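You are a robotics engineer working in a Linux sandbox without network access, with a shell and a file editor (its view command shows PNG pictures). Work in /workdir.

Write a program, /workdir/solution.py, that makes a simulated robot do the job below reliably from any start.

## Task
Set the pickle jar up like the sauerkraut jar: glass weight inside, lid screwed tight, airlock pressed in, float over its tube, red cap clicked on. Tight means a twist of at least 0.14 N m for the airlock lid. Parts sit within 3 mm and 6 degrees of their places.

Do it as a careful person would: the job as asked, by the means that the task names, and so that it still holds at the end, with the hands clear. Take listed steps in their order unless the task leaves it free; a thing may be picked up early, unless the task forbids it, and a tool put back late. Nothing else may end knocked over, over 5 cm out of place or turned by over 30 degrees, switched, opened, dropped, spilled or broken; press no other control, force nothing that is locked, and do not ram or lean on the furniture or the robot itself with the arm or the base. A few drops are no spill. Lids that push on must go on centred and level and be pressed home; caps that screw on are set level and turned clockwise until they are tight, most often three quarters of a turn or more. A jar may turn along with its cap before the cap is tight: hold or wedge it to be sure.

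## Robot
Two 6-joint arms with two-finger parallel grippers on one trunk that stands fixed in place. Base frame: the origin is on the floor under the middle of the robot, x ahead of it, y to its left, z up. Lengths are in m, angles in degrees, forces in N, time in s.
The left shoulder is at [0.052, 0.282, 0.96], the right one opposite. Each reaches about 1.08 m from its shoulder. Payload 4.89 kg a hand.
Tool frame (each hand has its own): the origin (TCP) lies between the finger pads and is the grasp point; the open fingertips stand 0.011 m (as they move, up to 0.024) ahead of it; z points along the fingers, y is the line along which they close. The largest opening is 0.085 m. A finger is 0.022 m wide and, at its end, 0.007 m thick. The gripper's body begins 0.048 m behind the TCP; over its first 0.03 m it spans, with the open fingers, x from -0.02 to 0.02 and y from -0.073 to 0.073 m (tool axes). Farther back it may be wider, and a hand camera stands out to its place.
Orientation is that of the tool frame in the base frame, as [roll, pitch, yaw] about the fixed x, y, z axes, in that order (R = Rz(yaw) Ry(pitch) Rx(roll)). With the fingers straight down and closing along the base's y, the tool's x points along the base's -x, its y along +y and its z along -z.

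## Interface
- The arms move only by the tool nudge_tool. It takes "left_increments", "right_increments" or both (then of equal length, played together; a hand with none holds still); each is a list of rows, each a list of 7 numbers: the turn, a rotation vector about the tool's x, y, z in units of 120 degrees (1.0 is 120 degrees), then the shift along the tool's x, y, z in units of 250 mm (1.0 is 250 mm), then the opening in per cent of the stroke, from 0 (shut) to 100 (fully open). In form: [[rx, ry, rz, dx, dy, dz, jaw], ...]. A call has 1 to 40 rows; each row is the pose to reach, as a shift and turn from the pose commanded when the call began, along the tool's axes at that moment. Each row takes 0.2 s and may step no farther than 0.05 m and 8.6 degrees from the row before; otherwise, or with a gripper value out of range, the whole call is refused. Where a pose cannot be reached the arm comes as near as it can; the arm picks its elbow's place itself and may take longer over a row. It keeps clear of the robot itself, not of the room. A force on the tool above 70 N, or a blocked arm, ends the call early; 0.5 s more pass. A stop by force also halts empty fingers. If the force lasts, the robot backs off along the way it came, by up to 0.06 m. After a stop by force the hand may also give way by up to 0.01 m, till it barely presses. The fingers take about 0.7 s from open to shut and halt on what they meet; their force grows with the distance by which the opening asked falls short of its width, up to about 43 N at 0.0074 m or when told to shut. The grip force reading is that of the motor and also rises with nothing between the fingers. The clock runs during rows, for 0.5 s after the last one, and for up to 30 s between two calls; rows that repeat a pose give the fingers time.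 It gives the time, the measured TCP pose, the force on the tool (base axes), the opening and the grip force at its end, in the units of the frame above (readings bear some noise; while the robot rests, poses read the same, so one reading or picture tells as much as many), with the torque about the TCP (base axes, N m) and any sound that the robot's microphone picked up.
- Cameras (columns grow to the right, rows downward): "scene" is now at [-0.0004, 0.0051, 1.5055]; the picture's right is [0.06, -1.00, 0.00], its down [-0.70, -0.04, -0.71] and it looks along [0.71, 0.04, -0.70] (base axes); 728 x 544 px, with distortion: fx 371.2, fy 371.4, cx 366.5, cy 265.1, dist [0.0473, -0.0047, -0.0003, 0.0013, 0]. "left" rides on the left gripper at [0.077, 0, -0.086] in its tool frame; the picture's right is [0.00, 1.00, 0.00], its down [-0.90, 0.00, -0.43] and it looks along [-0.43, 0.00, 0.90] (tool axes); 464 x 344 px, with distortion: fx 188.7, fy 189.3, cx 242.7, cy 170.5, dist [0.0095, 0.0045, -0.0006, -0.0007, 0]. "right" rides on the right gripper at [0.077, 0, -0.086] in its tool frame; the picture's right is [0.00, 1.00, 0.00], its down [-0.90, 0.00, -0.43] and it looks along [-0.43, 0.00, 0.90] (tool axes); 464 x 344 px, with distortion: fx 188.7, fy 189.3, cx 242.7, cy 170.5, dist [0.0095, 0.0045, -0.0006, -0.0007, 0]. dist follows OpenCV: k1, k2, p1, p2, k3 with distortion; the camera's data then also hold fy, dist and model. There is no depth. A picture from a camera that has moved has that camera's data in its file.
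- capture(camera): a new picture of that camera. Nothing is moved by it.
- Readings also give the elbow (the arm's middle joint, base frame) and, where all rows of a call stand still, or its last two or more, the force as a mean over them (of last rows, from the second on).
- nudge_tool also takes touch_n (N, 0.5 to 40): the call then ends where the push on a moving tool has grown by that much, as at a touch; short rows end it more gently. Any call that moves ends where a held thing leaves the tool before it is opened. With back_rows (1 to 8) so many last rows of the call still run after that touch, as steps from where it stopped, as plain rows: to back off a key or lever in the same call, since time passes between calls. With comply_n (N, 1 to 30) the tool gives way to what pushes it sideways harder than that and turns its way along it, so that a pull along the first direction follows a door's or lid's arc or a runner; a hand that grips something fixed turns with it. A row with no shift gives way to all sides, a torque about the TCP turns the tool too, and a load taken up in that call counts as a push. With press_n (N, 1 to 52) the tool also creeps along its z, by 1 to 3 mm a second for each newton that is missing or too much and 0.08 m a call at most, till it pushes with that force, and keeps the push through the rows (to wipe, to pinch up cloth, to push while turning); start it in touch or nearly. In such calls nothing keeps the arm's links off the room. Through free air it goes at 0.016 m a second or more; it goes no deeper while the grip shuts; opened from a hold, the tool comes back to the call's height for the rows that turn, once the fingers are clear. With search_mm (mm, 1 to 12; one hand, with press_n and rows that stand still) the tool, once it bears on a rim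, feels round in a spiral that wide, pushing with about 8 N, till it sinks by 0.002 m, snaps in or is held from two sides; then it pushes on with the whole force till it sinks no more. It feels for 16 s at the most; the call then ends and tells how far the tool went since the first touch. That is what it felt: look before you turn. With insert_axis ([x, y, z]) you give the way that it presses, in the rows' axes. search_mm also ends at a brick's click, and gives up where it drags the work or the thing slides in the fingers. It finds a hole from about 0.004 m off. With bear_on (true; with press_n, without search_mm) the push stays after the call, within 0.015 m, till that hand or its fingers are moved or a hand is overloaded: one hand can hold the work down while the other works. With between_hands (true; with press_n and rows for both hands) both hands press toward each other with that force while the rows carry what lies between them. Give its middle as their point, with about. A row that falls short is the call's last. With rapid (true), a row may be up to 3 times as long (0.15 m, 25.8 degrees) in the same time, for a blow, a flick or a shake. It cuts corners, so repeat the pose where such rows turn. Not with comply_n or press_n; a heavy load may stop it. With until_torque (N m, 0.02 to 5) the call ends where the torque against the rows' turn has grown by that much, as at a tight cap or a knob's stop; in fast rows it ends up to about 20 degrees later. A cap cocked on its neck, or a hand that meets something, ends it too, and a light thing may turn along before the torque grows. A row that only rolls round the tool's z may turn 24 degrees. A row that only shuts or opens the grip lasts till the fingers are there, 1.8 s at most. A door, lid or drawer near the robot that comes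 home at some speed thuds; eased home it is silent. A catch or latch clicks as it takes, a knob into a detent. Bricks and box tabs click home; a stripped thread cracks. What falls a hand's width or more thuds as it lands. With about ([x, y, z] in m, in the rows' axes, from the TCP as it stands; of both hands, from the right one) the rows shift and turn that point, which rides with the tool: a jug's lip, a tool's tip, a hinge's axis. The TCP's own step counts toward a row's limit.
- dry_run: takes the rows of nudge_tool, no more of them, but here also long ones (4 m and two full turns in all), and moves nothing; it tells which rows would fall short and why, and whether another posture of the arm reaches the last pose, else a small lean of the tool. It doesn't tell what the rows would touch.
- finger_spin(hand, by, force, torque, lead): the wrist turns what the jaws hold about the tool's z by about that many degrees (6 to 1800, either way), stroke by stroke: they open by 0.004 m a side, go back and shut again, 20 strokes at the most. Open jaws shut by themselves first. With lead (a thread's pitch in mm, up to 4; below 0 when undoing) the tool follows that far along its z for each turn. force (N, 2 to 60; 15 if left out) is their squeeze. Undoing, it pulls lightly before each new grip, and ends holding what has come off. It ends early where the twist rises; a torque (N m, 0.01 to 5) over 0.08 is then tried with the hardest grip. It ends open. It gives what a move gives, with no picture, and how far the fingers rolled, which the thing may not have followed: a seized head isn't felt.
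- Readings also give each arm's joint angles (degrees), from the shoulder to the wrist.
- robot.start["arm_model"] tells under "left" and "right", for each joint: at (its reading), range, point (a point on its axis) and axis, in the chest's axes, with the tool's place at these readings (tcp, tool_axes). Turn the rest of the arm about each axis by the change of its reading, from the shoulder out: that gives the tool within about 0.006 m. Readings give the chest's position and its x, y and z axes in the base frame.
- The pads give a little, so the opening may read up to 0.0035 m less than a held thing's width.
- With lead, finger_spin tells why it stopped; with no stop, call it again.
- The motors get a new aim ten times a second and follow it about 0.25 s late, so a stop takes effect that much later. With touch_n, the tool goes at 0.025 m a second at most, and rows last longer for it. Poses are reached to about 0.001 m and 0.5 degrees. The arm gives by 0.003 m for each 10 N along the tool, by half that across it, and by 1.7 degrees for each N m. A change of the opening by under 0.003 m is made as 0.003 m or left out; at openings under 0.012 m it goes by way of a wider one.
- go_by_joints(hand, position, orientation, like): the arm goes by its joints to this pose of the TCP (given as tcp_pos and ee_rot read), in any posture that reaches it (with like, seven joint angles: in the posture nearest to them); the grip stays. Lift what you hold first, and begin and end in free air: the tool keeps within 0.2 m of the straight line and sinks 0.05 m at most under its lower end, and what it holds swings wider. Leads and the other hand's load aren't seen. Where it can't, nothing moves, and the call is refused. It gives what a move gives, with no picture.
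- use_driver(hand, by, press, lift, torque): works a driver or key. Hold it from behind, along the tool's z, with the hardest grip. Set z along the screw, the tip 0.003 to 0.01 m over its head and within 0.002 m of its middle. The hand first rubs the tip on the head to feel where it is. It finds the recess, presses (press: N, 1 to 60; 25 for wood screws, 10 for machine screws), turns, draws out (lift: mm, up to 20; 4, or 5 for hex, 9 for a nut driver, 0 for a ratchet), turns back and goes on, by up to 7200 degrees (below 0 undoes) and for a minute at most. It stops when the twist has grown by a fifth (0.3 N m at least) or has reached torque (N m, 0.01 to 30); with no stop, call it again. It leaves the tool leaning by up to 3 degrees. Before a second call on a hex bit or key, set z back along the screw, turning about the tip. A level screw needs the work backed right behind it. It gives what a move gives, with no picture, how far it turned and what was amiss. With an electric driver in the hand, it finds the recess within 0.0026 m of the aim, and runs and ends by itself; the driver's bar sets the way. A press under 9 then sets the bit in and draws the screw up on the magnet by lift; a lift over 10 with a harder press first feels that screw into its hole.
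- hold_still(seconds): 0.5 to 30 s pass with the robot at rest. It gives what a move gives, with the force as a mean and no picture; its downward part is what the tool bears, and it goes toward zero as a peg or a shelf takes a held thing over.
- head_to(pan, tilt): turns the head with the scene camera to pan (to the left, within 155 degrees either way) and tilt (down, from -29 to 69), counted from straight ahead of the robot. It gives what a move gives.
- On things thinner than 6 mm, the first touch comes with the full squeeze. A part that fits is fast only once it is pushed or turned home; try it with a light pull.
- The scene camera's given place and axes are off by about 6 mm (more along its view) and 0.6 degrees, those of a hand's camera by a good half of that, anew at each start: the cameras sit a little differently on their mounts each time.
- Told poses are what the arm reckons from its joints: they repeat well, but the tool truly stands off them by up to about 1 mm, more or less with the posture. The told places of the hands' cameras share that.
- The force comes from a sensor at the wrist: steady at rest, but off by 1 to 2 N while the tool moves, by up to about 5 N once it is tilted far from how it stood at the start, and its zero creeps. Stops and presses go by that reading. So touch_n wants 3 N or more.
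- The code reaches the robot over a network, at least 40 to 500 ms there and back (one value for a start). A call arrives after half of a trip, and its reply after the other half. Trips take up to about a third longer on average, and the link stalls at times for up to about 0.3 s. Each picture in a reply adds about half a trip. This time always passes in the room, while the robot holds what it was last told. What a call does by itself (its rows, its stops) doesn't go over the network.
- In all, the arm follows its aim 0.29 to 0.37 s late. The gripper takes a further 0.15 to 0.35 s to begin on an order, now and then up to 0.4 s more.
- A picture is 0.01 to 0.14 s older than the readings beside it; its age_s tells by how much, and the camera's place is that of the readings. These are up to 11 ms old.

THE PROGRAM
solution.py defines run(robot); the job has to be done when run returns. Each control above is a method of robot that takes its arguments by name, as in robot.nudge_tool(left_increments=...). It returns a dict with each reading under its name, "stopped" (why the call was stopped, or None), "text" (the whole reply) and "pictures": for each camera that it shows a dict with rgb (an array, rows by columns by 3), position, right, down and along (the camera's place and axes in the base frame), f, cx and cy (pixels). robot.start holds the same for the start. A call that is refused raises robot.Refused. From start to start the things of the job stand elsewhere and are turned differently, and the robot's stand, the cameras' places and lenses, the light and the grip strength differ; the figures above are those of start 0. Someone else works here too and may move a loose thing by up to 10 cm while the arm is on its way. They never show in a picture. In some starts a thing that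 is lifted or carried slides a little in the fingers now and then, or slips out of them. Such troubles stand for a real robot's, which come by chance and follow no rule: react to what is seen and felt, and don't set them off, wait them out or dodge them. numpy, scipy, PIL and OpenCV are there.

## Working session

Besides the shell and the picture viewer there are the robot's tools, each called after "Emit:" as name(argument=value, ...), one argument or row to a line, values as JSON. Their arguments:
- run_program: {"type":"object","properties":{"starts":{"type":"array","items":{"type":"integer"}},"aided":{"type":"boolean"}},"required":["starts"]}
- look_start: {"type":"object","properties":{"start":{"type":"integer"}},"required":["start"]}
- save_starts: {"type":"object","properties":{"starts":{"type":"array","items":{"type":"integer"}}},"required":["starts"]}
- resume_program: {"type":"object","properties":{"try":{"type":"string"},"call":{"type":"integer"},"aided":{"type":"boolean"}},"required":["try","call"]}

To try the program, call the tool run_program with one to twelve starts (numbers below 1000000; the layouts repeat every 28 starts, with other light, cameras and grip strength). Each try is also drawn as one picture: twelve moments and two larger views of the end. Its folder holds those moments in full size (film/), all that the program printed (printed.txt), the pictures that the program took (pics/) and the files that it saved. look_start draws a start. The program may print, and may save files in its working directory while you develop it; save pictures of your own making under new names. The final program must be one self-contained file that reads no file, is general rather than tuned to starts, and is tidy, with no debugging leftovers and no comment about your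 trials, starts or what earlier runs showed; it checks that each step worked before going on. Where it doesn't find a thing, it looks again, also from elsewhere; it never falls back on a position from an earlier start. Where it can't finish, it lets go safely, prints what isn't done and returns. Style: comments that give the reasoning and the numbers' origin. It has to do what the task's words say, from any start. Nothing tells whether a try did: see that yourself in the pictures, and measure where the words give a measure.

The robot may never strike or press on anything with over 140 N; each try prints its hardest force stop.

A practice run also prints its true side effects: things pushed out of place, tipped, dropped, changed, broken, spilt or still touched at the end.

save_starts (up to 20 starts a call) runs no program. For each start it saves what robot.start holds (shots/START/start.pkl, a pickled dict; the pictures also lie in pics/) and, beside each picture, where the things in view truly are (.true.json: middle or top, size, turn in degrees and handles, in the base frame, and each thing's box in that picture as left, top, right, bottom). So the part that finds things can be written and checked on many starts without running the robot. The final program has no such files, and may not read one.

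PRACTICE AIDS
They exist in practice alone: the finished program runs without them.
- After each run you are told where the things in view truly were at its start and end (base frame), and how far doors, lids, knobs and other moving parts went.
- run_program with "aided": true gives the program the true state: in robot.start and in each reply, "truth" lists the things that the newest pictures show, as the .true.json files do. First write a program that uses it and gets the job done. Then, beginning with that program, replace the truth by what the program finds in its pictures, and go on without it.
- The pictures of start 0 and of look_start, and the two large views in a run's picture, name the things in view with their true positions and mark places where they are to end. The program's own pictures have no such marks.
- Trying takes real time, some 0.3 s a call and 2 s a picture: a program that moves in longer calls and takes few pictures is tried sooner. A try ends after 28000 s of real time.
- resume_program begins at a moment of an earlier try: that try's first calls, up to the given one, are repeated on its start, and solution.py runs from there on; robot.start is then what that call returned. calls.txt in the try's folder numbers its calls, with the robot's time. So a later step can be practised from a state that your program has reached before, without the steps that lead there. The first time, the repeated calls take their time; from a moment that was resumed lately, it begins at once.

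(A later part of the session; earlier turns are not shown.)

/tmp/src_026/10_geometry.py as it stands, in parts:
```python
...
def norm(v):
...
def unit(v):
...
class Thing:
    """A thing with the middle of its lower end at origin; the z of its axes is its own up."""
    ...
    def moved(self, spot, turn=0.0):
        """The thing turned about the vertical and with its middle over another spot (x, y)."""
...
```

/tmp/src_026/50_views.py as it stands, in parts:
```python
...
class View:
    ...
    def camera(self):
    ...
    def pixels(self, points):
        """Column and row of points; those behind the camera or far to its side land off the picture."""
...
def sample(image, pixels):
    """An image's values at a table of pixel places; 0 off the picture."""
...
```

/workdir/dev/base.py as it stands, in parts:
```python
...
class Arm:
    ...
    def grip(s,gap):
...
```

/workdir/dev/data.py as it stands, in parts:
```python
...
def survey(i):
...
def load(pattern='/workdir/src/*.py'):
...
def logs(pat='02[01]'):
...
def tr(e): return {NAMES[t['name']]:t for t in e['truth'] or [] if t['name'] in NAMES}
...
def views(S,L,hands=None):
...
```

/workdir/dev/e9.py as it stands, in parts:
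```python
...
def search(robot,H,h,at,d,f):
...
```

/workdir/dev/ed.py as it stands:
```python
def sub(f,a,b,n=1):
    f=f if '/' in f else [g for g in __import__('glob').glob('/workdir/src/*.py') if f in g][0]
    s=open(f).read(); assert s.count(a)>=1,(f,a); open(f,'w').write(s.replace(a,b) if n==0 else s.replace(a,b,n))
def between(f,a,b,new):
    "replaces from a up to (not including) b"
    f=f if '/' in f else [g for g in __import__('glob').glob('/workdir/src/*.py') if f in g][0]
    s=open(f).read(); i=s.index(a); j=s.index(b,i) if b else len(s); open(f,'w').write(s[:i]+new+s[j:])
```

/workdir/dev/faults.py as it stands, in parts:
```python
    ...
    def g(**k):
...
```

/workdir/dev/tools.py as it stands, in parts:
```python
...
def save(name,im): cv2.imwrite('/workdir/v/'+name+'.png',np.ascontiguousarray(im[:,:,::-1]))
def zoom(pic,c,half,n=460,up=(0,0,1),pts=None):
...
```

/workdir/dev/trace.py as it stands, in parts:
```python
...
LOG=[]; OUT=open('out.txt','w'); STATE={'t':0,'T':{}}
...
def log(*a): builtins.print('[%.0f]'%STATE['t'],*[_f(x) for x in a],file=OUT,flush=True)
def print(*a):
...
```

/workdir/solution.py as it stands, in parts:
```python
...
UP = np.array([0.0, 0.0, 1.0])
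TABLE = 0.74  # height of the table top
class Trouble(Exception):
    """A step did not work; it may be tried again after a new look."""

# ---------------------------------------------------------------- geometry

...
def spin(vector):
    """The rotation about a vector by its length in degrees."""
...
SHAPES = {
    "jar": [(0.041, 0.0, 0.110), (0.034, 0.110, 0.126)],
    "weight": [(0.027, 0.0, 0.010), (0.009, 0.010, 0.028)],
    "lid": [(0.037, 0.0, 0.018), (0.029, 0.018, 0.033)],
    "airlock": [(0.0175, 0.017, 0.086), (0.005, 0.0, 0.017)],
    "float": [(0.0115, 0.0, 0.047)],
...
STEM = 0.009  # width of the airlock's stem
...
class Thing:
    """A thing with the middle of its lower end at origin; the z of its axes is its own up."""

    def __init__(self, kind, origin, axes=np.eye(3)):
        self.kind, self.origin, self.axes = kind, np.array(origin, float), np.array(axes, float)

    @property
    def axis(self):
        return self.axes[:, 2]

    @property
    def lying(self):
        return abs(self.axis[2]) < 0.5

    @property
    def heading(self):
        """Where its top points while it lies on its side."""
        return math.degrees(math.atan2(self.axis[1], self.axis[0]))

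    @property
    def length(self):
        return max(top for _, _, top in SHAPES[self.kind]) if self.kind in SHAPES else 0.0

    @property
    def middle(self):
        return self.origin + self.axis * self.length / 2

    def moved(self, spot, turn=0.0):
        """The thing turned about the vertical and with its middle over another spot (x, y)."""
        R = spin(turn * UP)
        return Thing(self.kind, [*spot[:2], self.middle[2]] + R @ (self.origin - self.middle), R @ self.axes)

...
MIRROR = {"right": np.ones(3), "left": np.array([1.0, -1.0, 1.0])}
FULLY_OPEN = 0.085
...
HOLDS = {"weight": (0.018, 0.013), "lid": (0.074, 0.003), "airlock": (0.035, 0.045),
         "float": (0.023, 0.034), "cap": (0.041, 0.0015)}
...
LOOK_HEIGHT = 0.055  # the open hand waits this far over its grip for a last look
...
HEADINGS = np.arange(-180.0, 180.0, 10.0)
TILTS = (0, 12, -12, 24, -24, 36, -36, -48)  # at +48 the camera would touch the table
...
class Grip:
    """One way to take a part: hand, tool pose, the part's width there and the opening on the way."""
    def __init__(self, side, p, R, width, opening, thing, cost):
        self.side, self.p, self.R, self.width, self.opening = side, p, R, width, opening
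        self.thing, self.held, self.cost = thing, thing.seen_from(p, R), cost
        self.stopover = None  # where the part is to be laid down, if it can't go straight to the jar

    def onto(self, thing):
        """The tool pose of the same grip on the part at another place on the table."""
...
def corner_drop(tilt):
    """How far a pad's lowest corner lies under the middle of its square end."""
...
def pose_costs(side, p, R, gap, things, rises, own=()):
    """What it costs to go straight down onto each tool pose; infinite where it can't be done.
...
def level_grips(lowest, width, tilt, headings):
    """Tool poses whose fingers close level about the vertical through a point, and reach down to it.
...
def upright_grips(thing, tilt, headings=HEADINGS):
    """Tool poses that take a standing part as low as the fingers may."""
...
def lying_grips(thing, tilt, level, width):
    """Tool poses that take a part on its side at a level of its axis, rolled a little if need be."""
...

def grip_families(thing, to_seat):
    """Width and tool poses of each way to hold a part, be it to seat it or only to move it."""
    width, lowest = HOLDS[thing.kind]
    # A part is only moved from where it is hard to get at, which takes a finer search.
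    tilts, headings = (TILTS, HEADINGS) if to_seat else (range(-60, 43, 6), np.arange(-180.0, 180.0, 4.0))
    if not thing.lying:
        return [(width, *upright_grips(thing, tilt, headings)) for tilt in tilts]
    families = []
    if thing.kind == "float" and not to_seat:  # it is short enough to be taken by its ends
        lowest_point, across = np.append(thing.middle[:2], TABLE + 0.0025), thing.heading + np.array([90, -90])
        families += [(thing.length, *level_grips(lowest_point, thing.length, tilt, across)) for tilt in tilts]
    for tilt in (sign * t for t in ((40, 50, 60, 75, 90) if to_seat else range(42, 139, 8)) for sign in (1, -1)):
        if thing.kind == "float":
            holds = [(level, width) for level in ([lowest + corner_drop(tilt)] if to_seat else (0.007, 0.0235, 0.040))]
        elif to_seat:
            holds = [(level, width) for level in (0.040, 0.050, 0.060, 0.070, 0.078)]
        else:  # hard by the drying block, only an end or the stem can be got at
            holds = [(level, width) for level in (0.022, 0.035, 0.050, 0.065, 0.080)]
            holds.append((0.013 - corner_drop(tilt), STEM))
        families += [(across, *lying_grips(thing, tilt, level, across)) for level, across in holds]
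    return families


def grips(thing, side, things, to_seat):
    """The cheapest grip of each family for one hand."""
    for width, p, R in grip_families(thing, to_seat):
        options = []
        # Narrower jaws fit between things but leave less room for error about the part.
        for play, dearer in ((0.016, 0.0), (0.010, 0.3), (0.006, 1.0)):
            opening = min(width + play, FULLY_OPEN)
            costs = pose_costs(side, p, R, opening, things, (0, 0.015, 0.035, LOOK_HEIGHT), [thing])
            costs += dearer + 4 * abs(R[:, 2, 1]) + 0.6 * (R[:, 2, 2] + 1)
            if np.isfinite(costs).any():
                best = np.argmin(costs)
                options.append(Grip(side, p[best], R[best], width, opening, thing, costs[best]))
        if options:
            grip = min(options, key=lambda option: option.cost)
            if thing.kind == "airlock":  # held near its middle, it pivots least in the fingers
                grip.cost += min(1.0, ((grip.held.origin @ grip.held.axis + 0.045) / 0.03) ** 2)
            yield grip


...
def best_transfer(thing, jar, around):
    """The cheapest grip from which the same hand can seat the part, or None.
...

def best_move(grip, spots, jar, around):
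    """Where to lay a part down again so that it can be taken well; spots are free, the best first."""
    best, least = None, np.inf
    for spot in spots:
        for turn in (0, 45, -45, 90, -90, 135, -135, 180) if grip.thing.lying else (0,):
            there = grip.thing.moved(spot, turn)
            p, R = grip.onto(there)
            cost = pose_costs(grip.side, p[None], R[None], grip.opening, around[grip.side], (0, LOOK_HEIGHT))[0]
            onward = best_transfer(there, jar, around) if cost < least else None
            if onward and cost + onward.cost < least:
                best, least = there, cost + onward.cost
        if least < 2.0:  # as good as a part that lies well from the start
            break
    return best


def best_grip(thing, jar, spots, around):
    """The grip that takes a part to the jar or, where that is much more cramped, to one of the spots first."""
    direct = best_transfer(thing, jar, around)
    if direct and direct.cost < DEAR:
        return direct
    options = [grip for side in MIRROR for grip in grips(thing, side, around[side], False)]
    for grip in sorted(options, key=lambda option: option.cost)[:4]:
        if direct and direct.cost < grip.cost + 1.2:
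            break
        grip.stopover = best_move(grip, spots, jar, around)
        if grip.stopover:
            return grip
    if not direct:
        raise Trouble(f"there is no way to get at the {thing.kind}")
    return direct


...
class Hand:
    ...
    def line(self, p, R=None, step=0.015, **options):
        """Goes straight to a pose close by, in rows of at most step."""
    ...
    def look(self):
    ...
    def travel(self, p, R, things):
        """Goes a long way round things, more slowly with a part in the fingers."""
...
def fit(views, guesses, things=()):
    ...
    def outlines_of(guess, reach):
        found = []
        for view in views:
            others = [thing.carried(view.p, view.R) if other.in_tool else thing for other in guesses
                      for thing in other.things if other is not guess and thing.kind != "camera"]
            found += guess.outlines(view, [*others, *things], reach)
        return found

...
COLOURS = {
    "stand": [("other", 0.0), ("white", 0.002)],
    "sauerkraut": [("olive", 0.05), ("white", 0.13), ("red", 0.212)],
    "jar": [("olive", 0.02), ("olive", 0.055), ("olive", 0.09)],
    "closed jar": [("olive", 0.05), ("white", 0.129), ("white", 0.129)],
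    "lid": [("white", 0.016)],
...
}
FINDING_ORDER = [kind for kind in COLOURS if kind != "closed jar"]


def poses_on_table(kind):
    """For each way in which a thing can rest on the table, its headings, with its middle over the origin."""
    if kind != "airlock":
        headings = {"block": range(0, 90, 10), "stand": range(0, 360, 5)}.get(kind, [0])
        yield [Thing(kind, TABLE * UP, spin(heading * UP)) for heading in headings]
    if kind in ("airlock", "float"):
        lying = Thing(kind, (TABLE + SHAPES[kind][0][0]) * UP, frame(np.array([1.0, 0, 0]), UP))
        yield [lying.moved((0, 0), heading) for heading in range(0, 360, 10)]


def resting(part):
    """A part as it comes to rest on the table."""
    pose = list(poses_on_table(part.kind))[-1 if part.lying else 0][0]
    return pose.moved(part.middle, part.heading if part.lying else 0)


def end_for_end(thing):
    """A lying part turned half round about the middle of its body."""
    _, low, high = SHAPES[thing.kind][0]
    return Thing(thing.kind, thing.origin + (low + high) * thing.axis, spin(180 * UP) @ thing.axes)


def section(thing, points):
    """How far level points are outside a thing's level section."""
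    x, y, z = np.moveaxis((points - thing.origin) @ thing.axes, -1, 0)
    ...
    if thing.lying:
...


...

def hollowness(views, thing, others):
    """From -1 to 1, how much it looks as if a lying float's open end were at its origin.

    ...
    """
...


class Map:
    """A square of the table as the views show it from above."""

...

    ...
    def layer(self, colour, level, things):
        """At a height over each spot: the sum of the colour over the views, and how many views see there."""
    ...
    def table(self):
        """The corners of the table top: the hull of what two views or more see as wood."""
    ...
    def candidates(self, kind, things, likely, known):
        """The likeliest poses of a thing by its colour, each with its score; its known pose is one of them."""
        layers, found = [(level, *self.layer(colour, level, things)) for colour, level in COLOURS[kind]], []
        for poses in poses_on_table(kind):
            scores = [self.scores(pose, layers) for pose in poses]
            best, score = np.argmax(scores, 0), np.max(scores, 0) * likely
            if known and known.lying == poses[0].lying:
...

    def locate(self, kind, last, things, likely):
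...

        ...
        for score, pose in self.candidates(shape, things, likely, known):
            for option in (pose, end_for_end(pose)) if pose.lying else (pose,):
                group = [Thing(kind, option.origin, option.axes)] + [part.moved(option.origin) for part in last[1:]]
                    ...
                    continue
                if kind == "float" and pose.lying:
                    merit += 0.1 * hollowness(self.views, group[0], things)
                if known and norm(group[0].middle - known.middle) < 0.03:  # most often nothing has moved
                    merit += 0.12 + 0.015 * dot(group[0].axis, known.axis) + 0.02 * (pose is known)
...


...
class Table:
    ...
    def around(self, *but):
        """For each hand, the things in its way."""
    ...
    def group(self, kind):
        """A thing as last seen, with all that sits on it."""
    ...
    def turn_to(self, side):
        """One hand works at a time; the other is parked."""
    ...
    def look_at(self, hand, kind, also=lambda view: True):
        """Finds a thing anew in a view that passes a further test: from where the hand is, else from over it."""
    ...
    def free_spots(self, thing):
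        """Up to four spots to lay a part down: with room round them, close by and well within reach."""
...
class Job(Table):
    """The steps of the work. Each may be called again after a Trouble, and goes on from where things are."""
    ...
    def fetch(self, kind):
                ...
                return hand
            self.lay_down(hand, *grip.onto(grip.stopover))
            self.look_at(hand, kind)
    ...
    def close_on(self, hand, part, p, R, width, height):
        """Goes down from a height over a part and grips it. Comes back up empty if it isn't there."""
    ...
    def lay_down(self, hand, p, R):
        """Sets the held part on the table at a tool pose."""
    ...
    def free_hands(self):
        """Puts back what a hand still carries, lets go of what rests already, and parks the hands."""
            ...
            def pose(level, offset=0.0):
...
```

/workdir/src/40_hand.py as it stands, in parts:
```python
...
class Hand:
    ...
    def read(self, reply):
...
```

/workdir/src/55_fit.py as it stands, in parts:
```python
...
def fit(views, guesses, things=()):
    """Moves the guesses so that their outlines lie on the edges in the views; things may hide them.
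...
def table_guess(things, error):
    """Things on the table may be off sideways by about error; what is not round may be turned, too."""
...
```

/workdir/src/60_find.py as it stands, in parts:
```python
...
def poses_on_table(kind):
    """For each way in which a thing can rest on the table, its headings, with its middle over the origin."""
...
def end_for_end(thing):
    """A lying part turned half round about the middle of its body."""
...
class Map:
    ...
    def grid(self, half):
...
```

```bash
cd /workdir && cat > dev/t_after.py <<'E'
import sys,re; sys.path.insert(0,'/workdir/dev')
from data import *
for name,L in logs(sys.argv[1]):
    O=open(f'/workdir/runs/{name}/out.txt').read().split('\n'); out=[]
    for i,l in enumerate(O):
        m=re.match(r'\[(\d+)\] PRINT Setting the (\w+): the \w+ left the fingers',l)
        if m:
            t,k=int(m[1]),m[2]; own=[x for x in O[max(0,i-4):i] if 'DROPPED' in x]
            T=[tr(e)[k] for e in L if int(e['tag'].split()[0])>t and k in tr(e)]
            out.append(f"{k}@{t} {own[0].split(k)[1] if own else 'REAL'} -> "+(f"{np.round(T[0]['centre'],2).tolist()} tilt {T[0]['tilt']}" if T else 'unseen'))
    print(name,' | '.join(out))
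E
python3 dev/t_after.py 027; python3 - <<'E'
import sys; sys.path.insert(0,'/workdir/dev')
from data import *
for name,L in logs('02[0156]'):
    for k in ('float','weight'):
        ts=[(e['tag'],tr(e)[k]['tilt']) for e in L if k in tr(e) and tr(e)[k]['tilt']>8]
        if ts: print(name,k,ts[:2])
E
```

```text
027_start70 weight@95 REAL -> [0.64, 0.03, 0.75] tilt 0 | float@512  (0.74 0.07 1.04) -> [0.81, 0.08, 0.76] tilt 180
027_start71 float@445  (0.63 -0.03 1.02) -> [0.64, -0.04, 0.75] tilt 89 | cap@605  (0.59 -0.04 1.02) -> [0.2, -0.06, 0.05] tilt 180
027_start72 float@380  (0.91 0.16 1.08) -> [1.11, 0.25, 0.75] tilt 90
027_start73 weight@92 REAL -> [0.9, 0.18, 0.75] tilt 0 | airlock@391  (0.81 0.21 0.8) -> [0.8, 0.17, 0.76] tilt 90
027_start74 airlock@370  (0.78 0.35 0.8) -> [0.79, 0.35, 0.76] tilt 90 | airlock@483 REAL -> [0.79, 0.33, 0.76] tilt 90 | float@670  (0.83 0.28 1.07) -> [0.81, 0.3, 0.76] tilt 180
027_start75 lid@161  (0.7 0.12 0.94) -> [0.63, 0.25, 0.76] tilt 180
027_start76 lid@155  (0.68 -0.06 0.94) -> [0.91, -0.08, 0.76] tilt 180
027_start77 float@365  (0.83 0.07 1) -> [0.89, 0.07, 0.75] tilt 89
027_start78 airlock@386  (0.74 0.03 0.96) -> [0.81, 0.05, 0.76] tilt 90 | float@662  (0.79 0.11 1.08) -> [0.77, 0.17, 0.75] tilt 90 | float@810 REAL -> [0.8, 0.26, 0.75] tilt 89
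027_start79 weight@96  (0.87 0.26 0.96) -> [0.87, 0.26, 0.75] tilt 0 | float@518  (0.7 0 1.05) -> [0.74, -0.02, 0.75] tilt 89
027_start80 float@464  (0.78 0.1 1.03) -> [0.79, 0.19, 0.75] tilt 89 | cap@677  (0.8 0.1 0.98) -> [0.73, -0.07, 0.98] tilt 180
027_start81 airlock@286  (0.77 -0.02 0.89) -> [0.76, -0.02, 0.76] tilt 90 | cap@514  (0.76 0.01 0.97) -> [0.78, -0.05, 0.75] tilt 0
021_start17 float [('trouble', 89), ('trouble2', 89)]
025_start56 float [('464', 89), ('470', 89)]
```

```bash
cd /workdir && head -c 600 runs/027_start70/calls.txt; echo; for r in 027_start77 027_start78 027_start73; do echo == $r; grep -v "turn\|survey\|probe" runs/$r/out.txt | awk '/DROPPED/{f=1} f' | cut -c1-110 | head -32; done
```

```text
1 3.0 s nudge_tool
2 5.5 s nudge_tool
3 6.9 s nudge_tool
4 7.0 s capture
5 9.3 s nudge_tool
6 11.6 s nudge_tool
7 13.0 s nudge_tool
8 13.2 s capture
9 15.3 s nudge_tool
10 19.1 s nudge_tool
11 20.5 s nudge_tool
12 20.6 s capture
13 25.3 s nudge_tool
14 27.6 s nudge_tool
15 29.0 s nudge_tool
16 29.1 s capture
17 31.4 s nudge_tool
18 33.7 s nudge_tool
19 35.1 s nudge_tool
20 35.3 s capture
21 37.3 s nudge_tool
22 41.2 s nudge_tool
23 42.6 s nudge_tool
24 42.8 s capture
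25 71.0 s nudge_tool
26 74.8 s nudge_tool
27 76.2 s nudge_tool
28 76.4 s capture
29 77.6 s nudge_tool
30 78.6 s nudge_tool
31 79
== 027_start77
[361] DROPPED float (0.83 0.07 1)
[365] PRINT Setting the float: the float left the fingers.
[413] SURVEY True sauerkraut 1.1 jar 0.6 cap 1.4 block 0.5 lid 0.6 airlock 0.6 float 0.8
[446] look float (0.524 0.8255)
[446]   ERR float (-0.6 0.5) 
[460] gripped float right tilt 114 w 0.023
[472] LAID
[474] look float (0.5371 0.7292)
[474]   ERR float (-0.5 -0.1) 
[492] look float (0.765 0.7601)
[492]   ERR float (0.2 -0.3) 
[505] gripped float left tilt 75 w 0.023
[518] grip float 0.3268 0.7152 (0.2149 -0.4743 2.383 -1.512)
[518] look jar ()
[518]   ERR jar+ (-0.5 0.3) 
[518]   HELD float (-3.3 -0.4 -2) tilt 169 5.452 BIG
[525] grip float 0.6238 0.8574 (-1.071 0.1619 1.028 -1.163)
[525] look jar (0.4322 0.4623)
[525]   ERR jar+ (-1.5 1.3) 
[525]   HELD float (0.7 -0.6 -0.9) tilt 128 53.37 
[558] LAID
[558] PRINT Setting the float: the float does not pass over the tube.
[609] SURVEY True sauerkraut 0.8 jar 1.0 cap 1.5 block 0.7 lid 1.0 airlock 1.0 float 0.9
[639] look float (0.793 0.7534)
[639]   ERR float (-0.6 -0.1) 
[650] gripped float left tilt 75 w 0.023
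[664] grip float 0.7667 0.7735 (0.1673 -0.1832 -0.2371 0.08727)
[664] look jar ()
[664]   ERR jar+ (-0.6 0.8) 
[664]   HELD float (-0.7 -0.3 -0.6) tilt 177 0.1142 
[670] grip float 0.8745 0.8792 (-0.1351 -0.2563 0.1417 -0.4942)
[670] look jar (0.4538 0.5035)
== 027_start78
[382] DROPPED airlock (0.74 0.03 0.96)
[386] PRINT Setting the airlock: the airlock left the fingers.
[446] SURVEY True sauerkraut 2.6 jar 2.3 cap 1.8 float 1.9 block 2.0 lid 2.3 airlock 0.8
[491] look airlock (0.3972 0.4604)
[491]   ERR airlock (0.3 -1) 
[508] gripped airlock right tilt 130 w 0.009
[525] LAID
[527] look airlock (0.5037 0.4203)
[527]   ERR airlock (1.8 -0.9) 
[543] look airlock (0.4307 0.5443)
[543]   ERR airlock (1.3 -1) 
[554] gripped airlock right tilt 50 w 0.035
[570] grip airlock 0.3879 0.438 (1.058 0.5883 -0.6074 -0.553)
[570] look jar (0.4389 0.5504)
[570]   ERR jar+ (-0.1 -1.7) 
[570]   HELD airlock (1.6 -0.3 1.4) tilt 0 0.2454 
[606] EVENT heard: snap
[609] press 25 True
[632] look float (0.6369 0.6968)
[632]   ERR float (-0.1 -1.2) 
[648] gripped float left tilt 12 w 0.023
[658] EVENT heard: thud
[658] DROPPED float (0.79 0.11 1.08)
[662] PRINT Setting the float: the float left the fingers.
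[720] SURVEY True sauerkraut 2.5 jar 1.6 cap 1.8 block 2.2 lid 1.6 airlock 1.6 float 1.8
[752] look float (0.5747 0.6079)
[752]   ERR float (-1.7 -0) 
[768] gripped float left tilt 122 w 0.023
[780] LAID
[782] look float (0.599 0.6055)
[782]   ERR float (-1.2 -0.9) 
[792] look float (0.5892 0.7892)
== 027_start73
[388] DROPPED airlock (0.81 0.21 0.8)
[391] PRINT Setting the airlock: the airlock left the fingers.
[438] SURVEY True sauerkraut 1.2 jar 0.7 cap 1.4 float 1.1 block 1.6 lid 0.7 airlock 194.9
[460] look jar (0.5333 0.3325)
[460]   ERR jar+ (-0 -0.4) 
[468] pressed airlock False 0 False -0.009909
[470] PRINT Setting the airlock: the airlock does not go home.
[514] SURVEY True sauerkraut 1.2 jar 1.2 cap 1.6 float 1.3 block 1.8 lid 1.2 airlock 194.8
[539] look jar (0.5358 0.3337)
[539]   ERR jar+ (-0.2 -0.5) 
[547] pressed airlock False 0 False -0.009109
[548] PRINT Setting the airlock: the airlock does not go home.
[593] SURVEY True sauerkraut 1.2 jar 1.4 cap 1.0 float 1.1 block 0.9 lid 1.4 airlock 194.3
[617] look jar (0.5332 0.3396)
[617]   ERR jar+ (-0 -0.3) 
[625] pressed airlock False 0 False -0.009409
[626] PRINT Setting the airlock: the airlock does not go home.
[669] SURVEY True sauerkraut 1.0 jar 0.6 cap 1.2 float 1.0 block 1.8 lid 0.6 airlock 195.0
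[693] look jar (0.5321 0.3268)
[693]   ERR jar+ (-0.1 -0.3) 
[701] pressed airlock False 0 False -0.01001
[703] PRINT Setting the airlock: the airlock does not go home.
[706] PRINT Not done: airlock pressed in, float over its tube, red cap clicked on.
[706] END cpu 147
```

```bash
cd /workdir && cat > /tmp/a.py <<'E'
import sys; sys.path.insert(0,'/workdir/dev')
from data import *
S=load(); ims=[]
def pick(run,k,cond,half):
    L=pickle.load(open(f'/workdir/runs/{run}/log.pkl','rb'))
    E=[e for e in L if k in tr(e) and cond(tr(e)[k]) and not e['held']]
    sv=[e for e in E if ' at' not in e['tag']][:5]; cl=[e for e in E if 'at '+k in e['tag']][:3]
    row=[zoom(e['pic'],tr(e)[k]['centre'],half,n=200) for e in sv+cl]
    ims.extend(row+[np.zeros((200,200,3),np.uint8)]*(8-len(row)))
inv=lambda t:t['tilt']>170 and t['centre'][2]<0.8; up=lambda t:t['tilt']<5 and t['centre'][2]<0.8; ly=lambda t:80<t['tilt']<100
pick('027_start75','lid',inv,0.055); pick('027_start75','lid',up,0.055)
pick('027_start80','cap',inv,0.033); pick('027_start80','cap',up,0.033)
pick('027_start70','float',inv,0.04); pick('027_start70','float',up,0.04)
pick('027_start77','float',ly,0.04); pick('027_start78','float',ly,0.04)
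save('a',grid(ims,8))
E
python3 /tmp/a.py
```

```text
(no output)
```

View /workdir/v/a.png

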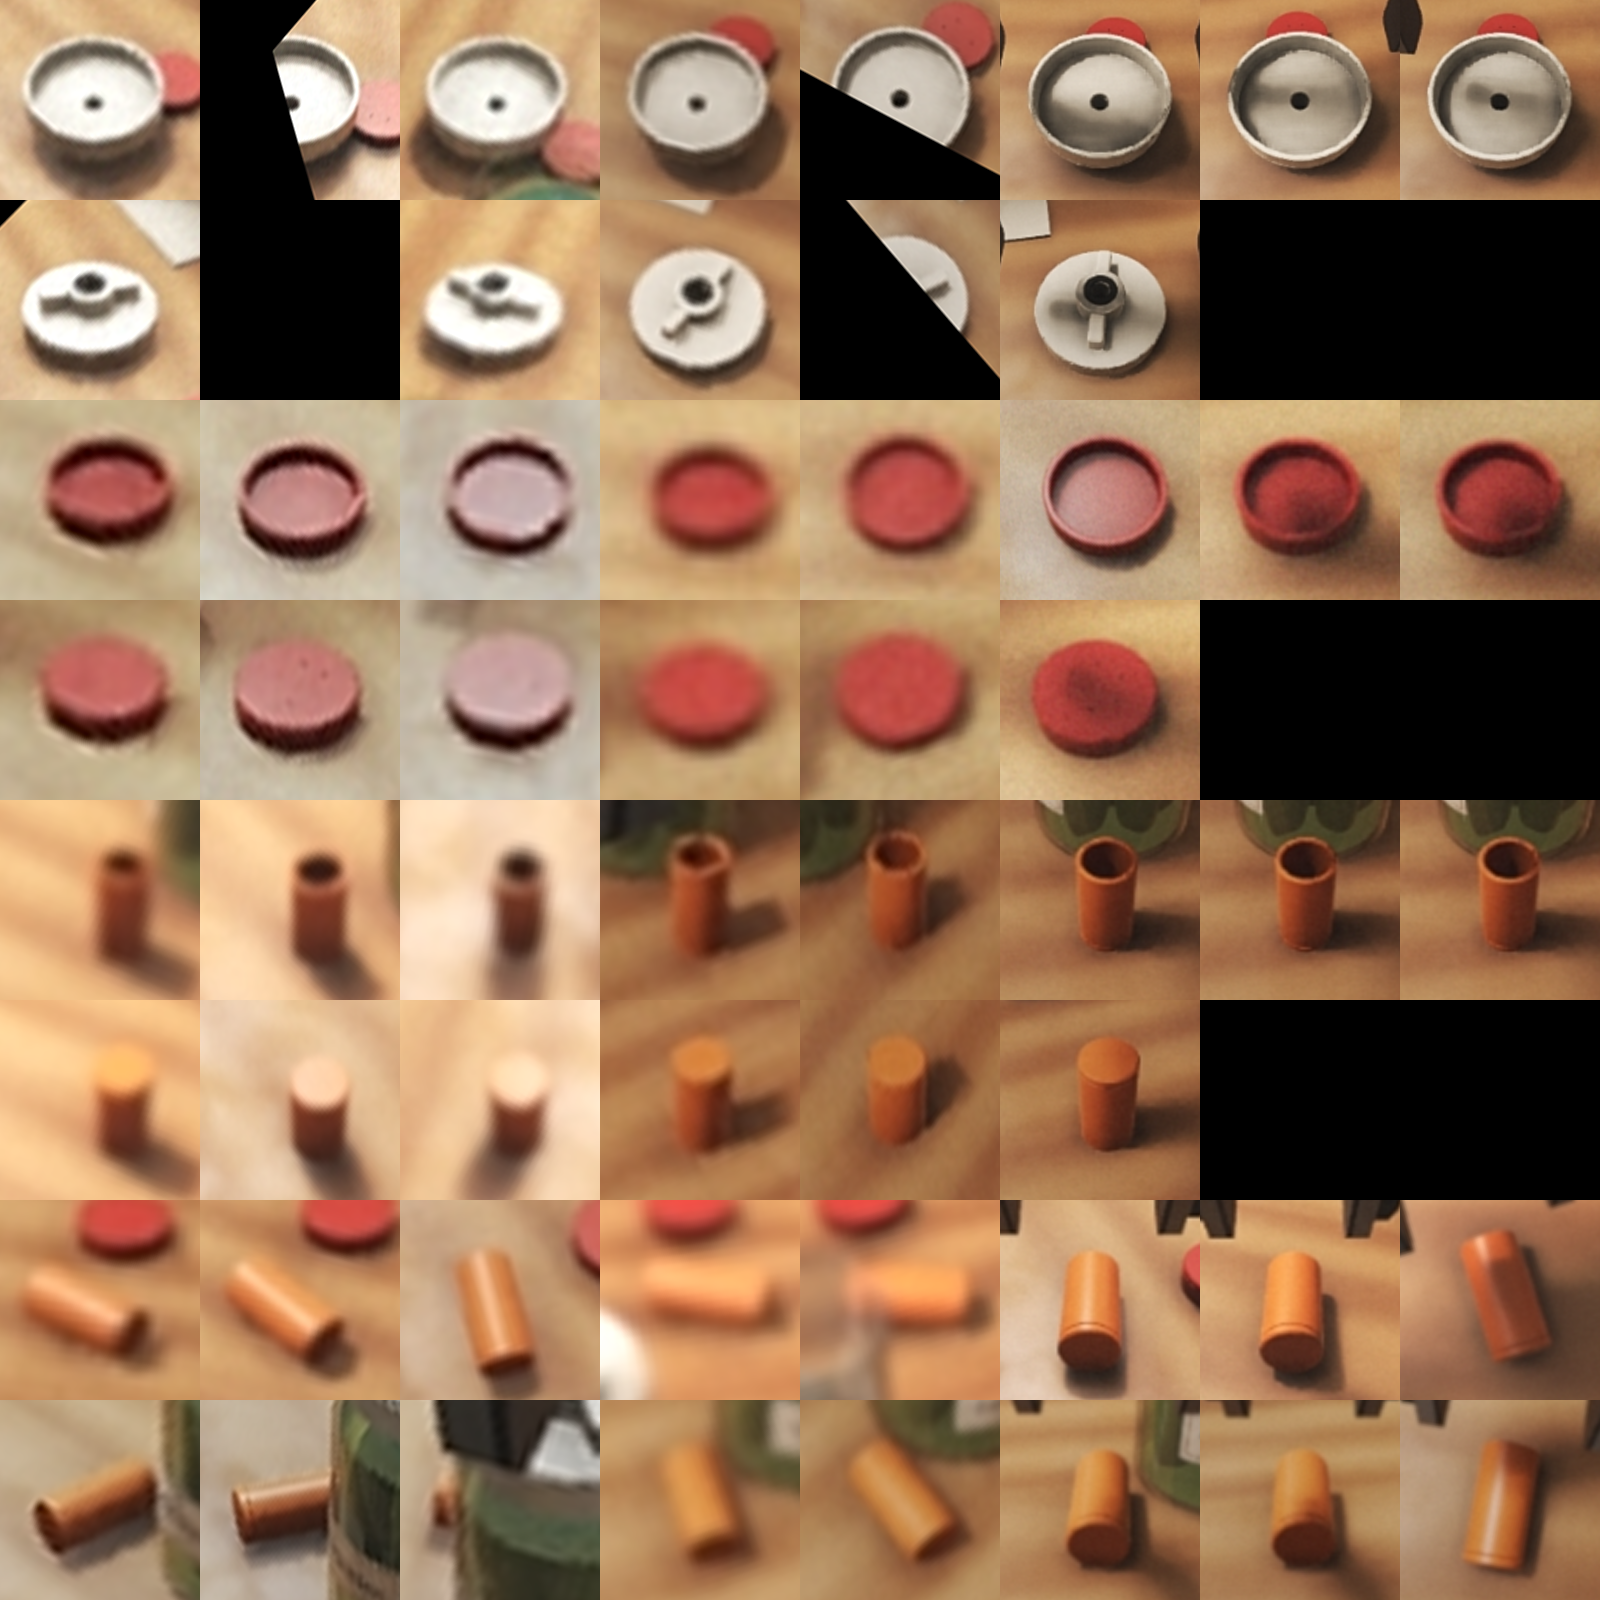

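```bash
cd /workdir && cat > /tmp/a.py <<'E'
import sys; sys.path.insert(0,'/workdir/dev')
from data import *
S=load(); ims=[]
for name,L in logs('02[57]'):
    for e in L:
        T=tr(e)
        if 'float' not in T or not 80<T['float']['tilt']<100 or e['held'] or T['float']['centre'][2]>0.76: continue
        v=views(S,[e])[0][0]; v.hand.mount=S.Thing('camera',*e['mount']); c=np.array(T['float']['centre'])
        best=None
        for h in range(0,180,15):
            th=list(S.poses_on_table('float'))[-1][0].moved(c,h); g=S.table_guess([th],0.002); S.fit([v],[g])
            if best is None or g.support>best[0]: best=(g.support,th,g.seen)
        if best[0]<0.5 or best[2]<15: continue
        th=best[1]; d=S.unit(v.camera.origin-c)
        if d@th.axis>0: th=S.end_for_end(th)
        cos=-S.unit(v.camera.origin-th.origin)@th.axis
        if cos<0.25: continue
        side=np.cross(th.axis,S.UP); t=np.radians(np.arange(0,360,30))[:,None]
        ring=lambda r:th.origin+r*(np.cos(t)*side+np.sin(t)*S.UP)
        smp=lambda P:S.sample(v.rgb,v.pixels(P[None]))[0]
        face=smp(ring(0.004)).mean(0); wall=smp(th.middle+0.0115*S.UP+np.linspace(-.015,.015,5)[:,None]*th.axis).mean(0); rim=np.median(smp(ring(0.0102)),0)
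        im=zoom(e['pic'],th.origin,0.025,n=130); dist=S.norm(v.camera.origin-c)
        for j,s in enumerate(['%s c%.2f d%.2f'%(name[-2:],cos,dist),'f/w %.2f f/r %.2f'%(face[0]/wall[0],face[0]/rim[0])]): cv2.putText(im,s,(1,10+12*j),0,0.38,(0,0,255),1)
        ims.append((face[0]/wall[0],im))
ims=[i for _,i in sorted(ims,key=lambda x:x[0])]; print(len(ims)); ims=ims[::max(1,len(ims)//60)]
save('a',grid(ims,12))
E
python3 /tmp/a.py
```

```text
65
```

View /workdir/v/a.png

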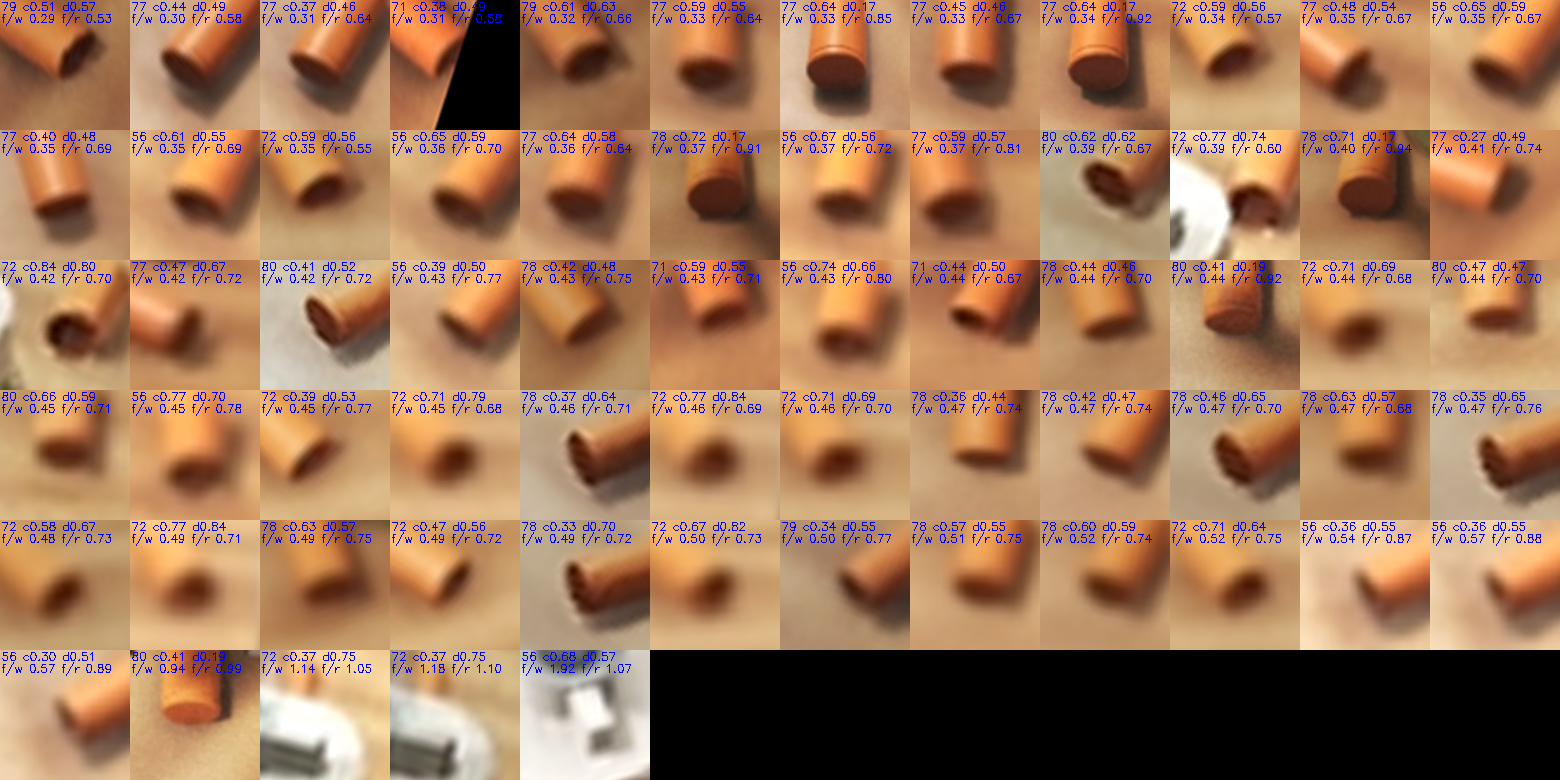

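```bash
cd /workdir && python3 - <<'E'
import sys; sys.path.insert(0,'dev')
from ed import *
sub('geometry','''    @property
    def heading(self):''','''    @property
    def inverted(self):
        return self.axis[2] < -0.5

    @property
    def heading(self):''')
sub('geometry','''    def moved(self, spot, turn=0.0):''','''    @property
    def waist(self):
        """The middle of its widest piece."""
        _, low, high = SHAPES[self.kind][0]
        return self.origin + self.axis * (low + high) / 2

    def on_table(self, turn=np.eye(3)):
        """The thing turned about its waist, and then set as low as the table lets it."""
        thing = Thing(self.kind, self.waist + turn @ (self.origin - self.waist), turn @ self.axes)
        thing.origin[2] += TABLE - min(thing.origin[2] + z * thing.axis[2] - radius * norm(thing.axis[:2])
                                       for radius, *ends in SHAPES[self.kind] for z in ends)
        return thing

    def moved(self, spot, turn=0.0):''')
between('plan','''def grip_families(''','''def grips(''','''def grip_families(thing, to_seat):
    """Width and tool poses of each way to hold a part, be it to seat it or only to move it."""
    width, lowest = HOLDS[thing.kind]
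    # A part is only moved from where it is hard to get at, which takes a finer search.
    tilts, headings = (TILTS, HEADINGS) if to_seat else (range(-60, 43, 6), np.arange(-180.0, 180.0, 4.0))

    def over_waist(tilt):
        return np.append(thing.waist[:2], max(thing.waist[2] - corner_drop(tilt), TABLE + 0.002))

    if thing.inverted:  # at such tilts that the hand can turn it onto its side
        return [(width, *level_grips(over_waist(tilt), width, tilt, headings))
                for tilt in (-60, -54, -48, 30, 36, 42) if not to_seat]
    if not thing.lying:
        return [(width, *upright_grips(thing, tilt, headings)) for tilt in tilts]
    leans = [sign * tilt for tilt in range(42, 139, 8) for sign in (1, -1)]
    if to_seat and thing.kind == "airlock":
        holds = [(sign * tilt, level, width) for tilt in (40, 50, 60, 75, 90) for sign in (1, -1)
                 for level in (0.040, 0.050, 0.060, 0.070, 0.078)]
    elif to_seat:  # the camera is then on the side of the top: it sees which end that is, and later the jar
        holds = [(tilt, lowest + corner_drop(tilt), width) for tilt in (-40, -50, -60, -75, -90)]
    elif thing.kind == "airlock":  # hard by the drying block, only an end or the stem can be got at
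        holds = [(tilt, level, width) for tilt in leans for level in (0.022, 0.035, 0.050, 0.065, 0.080)]
        holds += [(tilt, 0.013 - corner_drop(tilt), STEM) for tilt in leans]
    else:
        holds = [(tilt, share * thing.length, width) for tilt in leans for share in (0.15, 0.5, 0.85)]
    families = [(across, *lying_grips(thing, tilt, level, across)) for tilt, level, across in holds]
    if thing.kind == "float" and not to_seat:  # it is short enough to be taken by its ends
        across = thing.heading + np.array([90, -90])
        families += [(thing.length, *level_grips(over_waist(tilt), thing.length, tilt, across)) for tilt in tilts]
    return families


''')
between('plan','''def best_move(''','''def best_grip(''','''def best_move(grip, spots, jar, around):
    """The tool pose at which to lay a part down so that it can be taken well; the spots are free, the best first.

    A part that is upside down is laid on its side, by a quarter turn about the line between the pads.
    """
    part, best, least = grip.thing, None, np.inf
    if part.inverted:
        part = part.on_table(spin(-90 * np.sign(grip.R[2, 0]) * grip.R[:, 1]))
    for spot in spots:
        for turn in (0, 45, -45, 90, -90, 135, -135, 180) if part.lying else (0,):
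            there = part.moved(spot, turn)
            R = there.axes @ grip.held.axes.T
            p = there.origin - R @ grip.held.origin
            cost = pose_costs(grip.side, p[None], R[None], grip.opening, around[grip.side], (0, LOOK_HEIGHT))[0]
            onward = best_transfer(there, jar, around) if cost < least else None
            if onward and cost + onward.cost < least:
                best, least = (p, R), cost + onward.cost
        if least < 2.6:  # about as good as a part that lies well from the start
            break
    return best


''')
sub('plan','''        self.stopover = None  # where the part is to be laid down, if it can't go straight to the jar''','''        self.stopover = None  # the tool pose that lays the part down, if it can't go straight to the jar''')
sub('job','self.lay_down(hand, *grip.onto(grip.stopover))','self.lay_down(hand, *grip.stopover)')
between('find','''def poses_on_table(''','''def section(''','''def poses_on_table(kind):
    """For each way in which a thing can rest on the table, its headings, with its middle over the origin."""
    if kind != "airlock":
        headings = {"block": range(0, 90, 10), "stand": range(0, 360, 5)}.get(kind, [0])
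        yield [Thing(kind, TABLE * UP, spin(heading * UP)) for heading in headings]
    if kind in MOUTHS or kind == "airlock":
        lying = Thing(kind, UP).on_table(spin([0, 90, 0]))
        yield [lying.moved((0, 0), heading) for heading in range(0, 360, 10)]


def resting(part):
    """A part as it comes to rest on the table."""
    axis = unit(part.axis * [1, 1, 0]) if part.lying else UP * np.sign(part.axis[2])
    return part.on_table(spin(np.degrees(np.cross(part.axis, axis))))


def end_for_end(part):
    return part.on_table(spin(180 * (UP if part.lying else part.axes[:, 0])))


''')
between('find','''def hollowness(''','''class Map:''','''def mouth_score(views, part, others):
    return 0.0


''')
sub('find','''FINDING_ORDER =''','''MOUTHS = {"lid": 0.0335, "float": 0.0093, "cap": 0.0177}  # inner radius at the lower end of the hollow parts
FINDING_ORDER =''')
sub('find','''(pose, end_for_end(pose)) if pose.lying else (pose,):''','''(pose, end_for_end(pose)) if pose.lying or kind in MOUTHS else (pose,):''')
sub('find','''                if kind == "float" and pose.lying:
                    merit += 0.1 * hollowness(self.views, group[0], things)
''','''                if kind in MOUTHS:
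                    merit += 0.2 * mouth_score(self.views, group[0], things) - 0.05 * group[0].inverted
''')
between('find','''        layers, found = [(level''','''            best, score = np.argmax''','''        found = []
        for poses in poses_on_table(kind):
            colours = [(COLOURS[kind][0][0], poses[0].waist[2] - TABLE)] if poses[0].lying else COLOURS[kind]
            layers = [(level, *self.layer(colour, level, things)) for colour, level in colours]
            scores = [self.scores(pose, layers) for pose in poses]
''')
E
cat > dev/tipover.py <<'E'

# ---- development only: lays parts on their sides and photographs both ends
def tip(job,kind):
    part=job.things[kind]; A=job.around(kind); width=HOLDS[kind][0]; opts=[]; op=min(width+0.012,FULLY_OPEN)
    for side in MIRROR:
        for tilt in (-60,-54,-48,30,36,42):
            p,R=level_grips(np.append(part.waist[:2],max(part.waist[2]-corner_drop(tilt),TABLE+0.002)),width,tilt,HEADINGS)
            c=pose_costs(side,p,R,op,A[side],(0,0.02,LOOK_HEIGHT),[part]); i=np.argmin(c)
            if np.isinf(c[i]): continue
            g=Grip(side,p[i],R[i],width,op,part,c[i]); ly=part.on_table(spin(-90*np.sign(g.R[2,0])*g.R[:,1]))
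            for spot in job.free_spots(part):
                for turn in range(0,360,30):
                    th=ly.moved(spot,turn); R2=th.axes@g.held.axes.T; p2=th.origin-R2@g.held.origin
                    opts.append((c[i]+pose_costs(side,p2[None],R2[None],op,A[side],(0,LOOK_HEIGHT))[0]+abs(turn-180)/-400,len(opts),g,p2,R2))
    c,_,g,p2,R2=min(opts)
    if np.isinf(c): raise Trouble('no tip')
    hand=job.turn_to(g.side); hand.opening=op; hand.travel(g.p+LOOK_HEIGHT*UP,g.R,job.around()[g.side]); job.look_at(hand,kind)
    if not job.close_on(hand,job.things[kind],*g.onto(job.things[kind]),width,LOOK_HEIGHT): raise Trouble('missed')
    del job.things[kind]; hand.line(hand.p+0.03*UP,step=0.008); job.lay_down(hand,p2,R2)
    hand.look(); LOG[-1]['tag']+=' tipped '+kind; log('TIPPED',kind,STATE['T'].get(kind,{}).get('tilt'))
    return hand
def ends(job,kind,hand):
    part=job.things[kind]; hand.opening=width=HOLDS[kind][0]+0.011
    for th in (part,end_for_end(part)):
        for tilt in (-50,-75,-90):
            p,R=lying_grips(th,tilt,HOLDS[kind][1]+corner_drop(tilt),HOLDS[kind][0])
            if not len(p): continue
            p=p+LOOK_HEIGHT*UP; c=pose_costs(hand.side,p,R,width,job.around()[hand.side],(0,)); c+=4*abs(R[:,2,1]); i=np.argmin(c)
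            if np.isinf(c[i]): continue
            try: hand.travel(p[i],R[i],job.around()[hand.side])
            except Trouble: continue
            hand.look(); LOG[-1]['tag']+=' end '+kind
def _run(robot):
    job=Job(robot); job.survey()
    for kind in ('float','cap','lid'):
        try: ends(job,kind,tip(job,kind))
        except Trouble as e: log('TROUBLE',kind,e); job.free_hands()
    job.free_hands(); job.survey()
    log('AXES',*[(k,job.things[k].axis) for k in MOUTHS if k in job.things])
E
cat src/*.py dev/trace.py dev/tipover.py > solution.py; python3 - <<'E'
import sys; sys.path.insert(0,'/workdir/dev')
from data import *
S=load()
for k in ('airlock','float','cap','lid'):
    for P in S.poses_on_table(k):
        t=P[0]; e=S.end_for_end(t); print(k,t.origin,t.axis,'|',e.origin,e.axis,'|',S.resting(S.Thing(k,e.origin+.01,S.spin([3,4,5])@e.axes)).axis)
E
```

```text
airlock [-0.043   0.      0.7575] [1. 0. 0.] | [ 0.06   -0.      0.7575] [-1.  0.  0.] | [-0.996  -0.0891  0.0001]
float [0.   0.   0.74] [0. 0. 1.] | [0.    0.    0.787] [ 0. -0. -1.] | [-0.0001  0.0001 -1.    ]
float [-0.0235  0.      0.7515] [1. 0. 0.] | [ 0.0235 -0.      0.7515] [-1.  0.  0.] | [-0.996  -0.0891  0.0001]
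cap [0.   0.   0.74] [0. 0. 1.] | [0.    0.    0.752] [ 0. -0. -1.] | [-0.0001  0.0001 -1.    ]
cap [-0.006   0.      0.7605] [1. 0. 0.] | [ 0.006  -0.      0.7605] [-1.  0.  0.] | [-0.996  -0.0891  0.0001]
lid [0.   0.   0.74] [0. 0. 1.] | [0.    0.    0.773] [ 0. -0. -1.] | [-0.0001  0.0001 -1.    ]
lid [-0.0165  0.      0.777 ] [1. 0. 0.] | [ 0.0015 -0.      0.777 ] [-1.  0.  0.] | [-0.996  -0.0891  0.0001]
```

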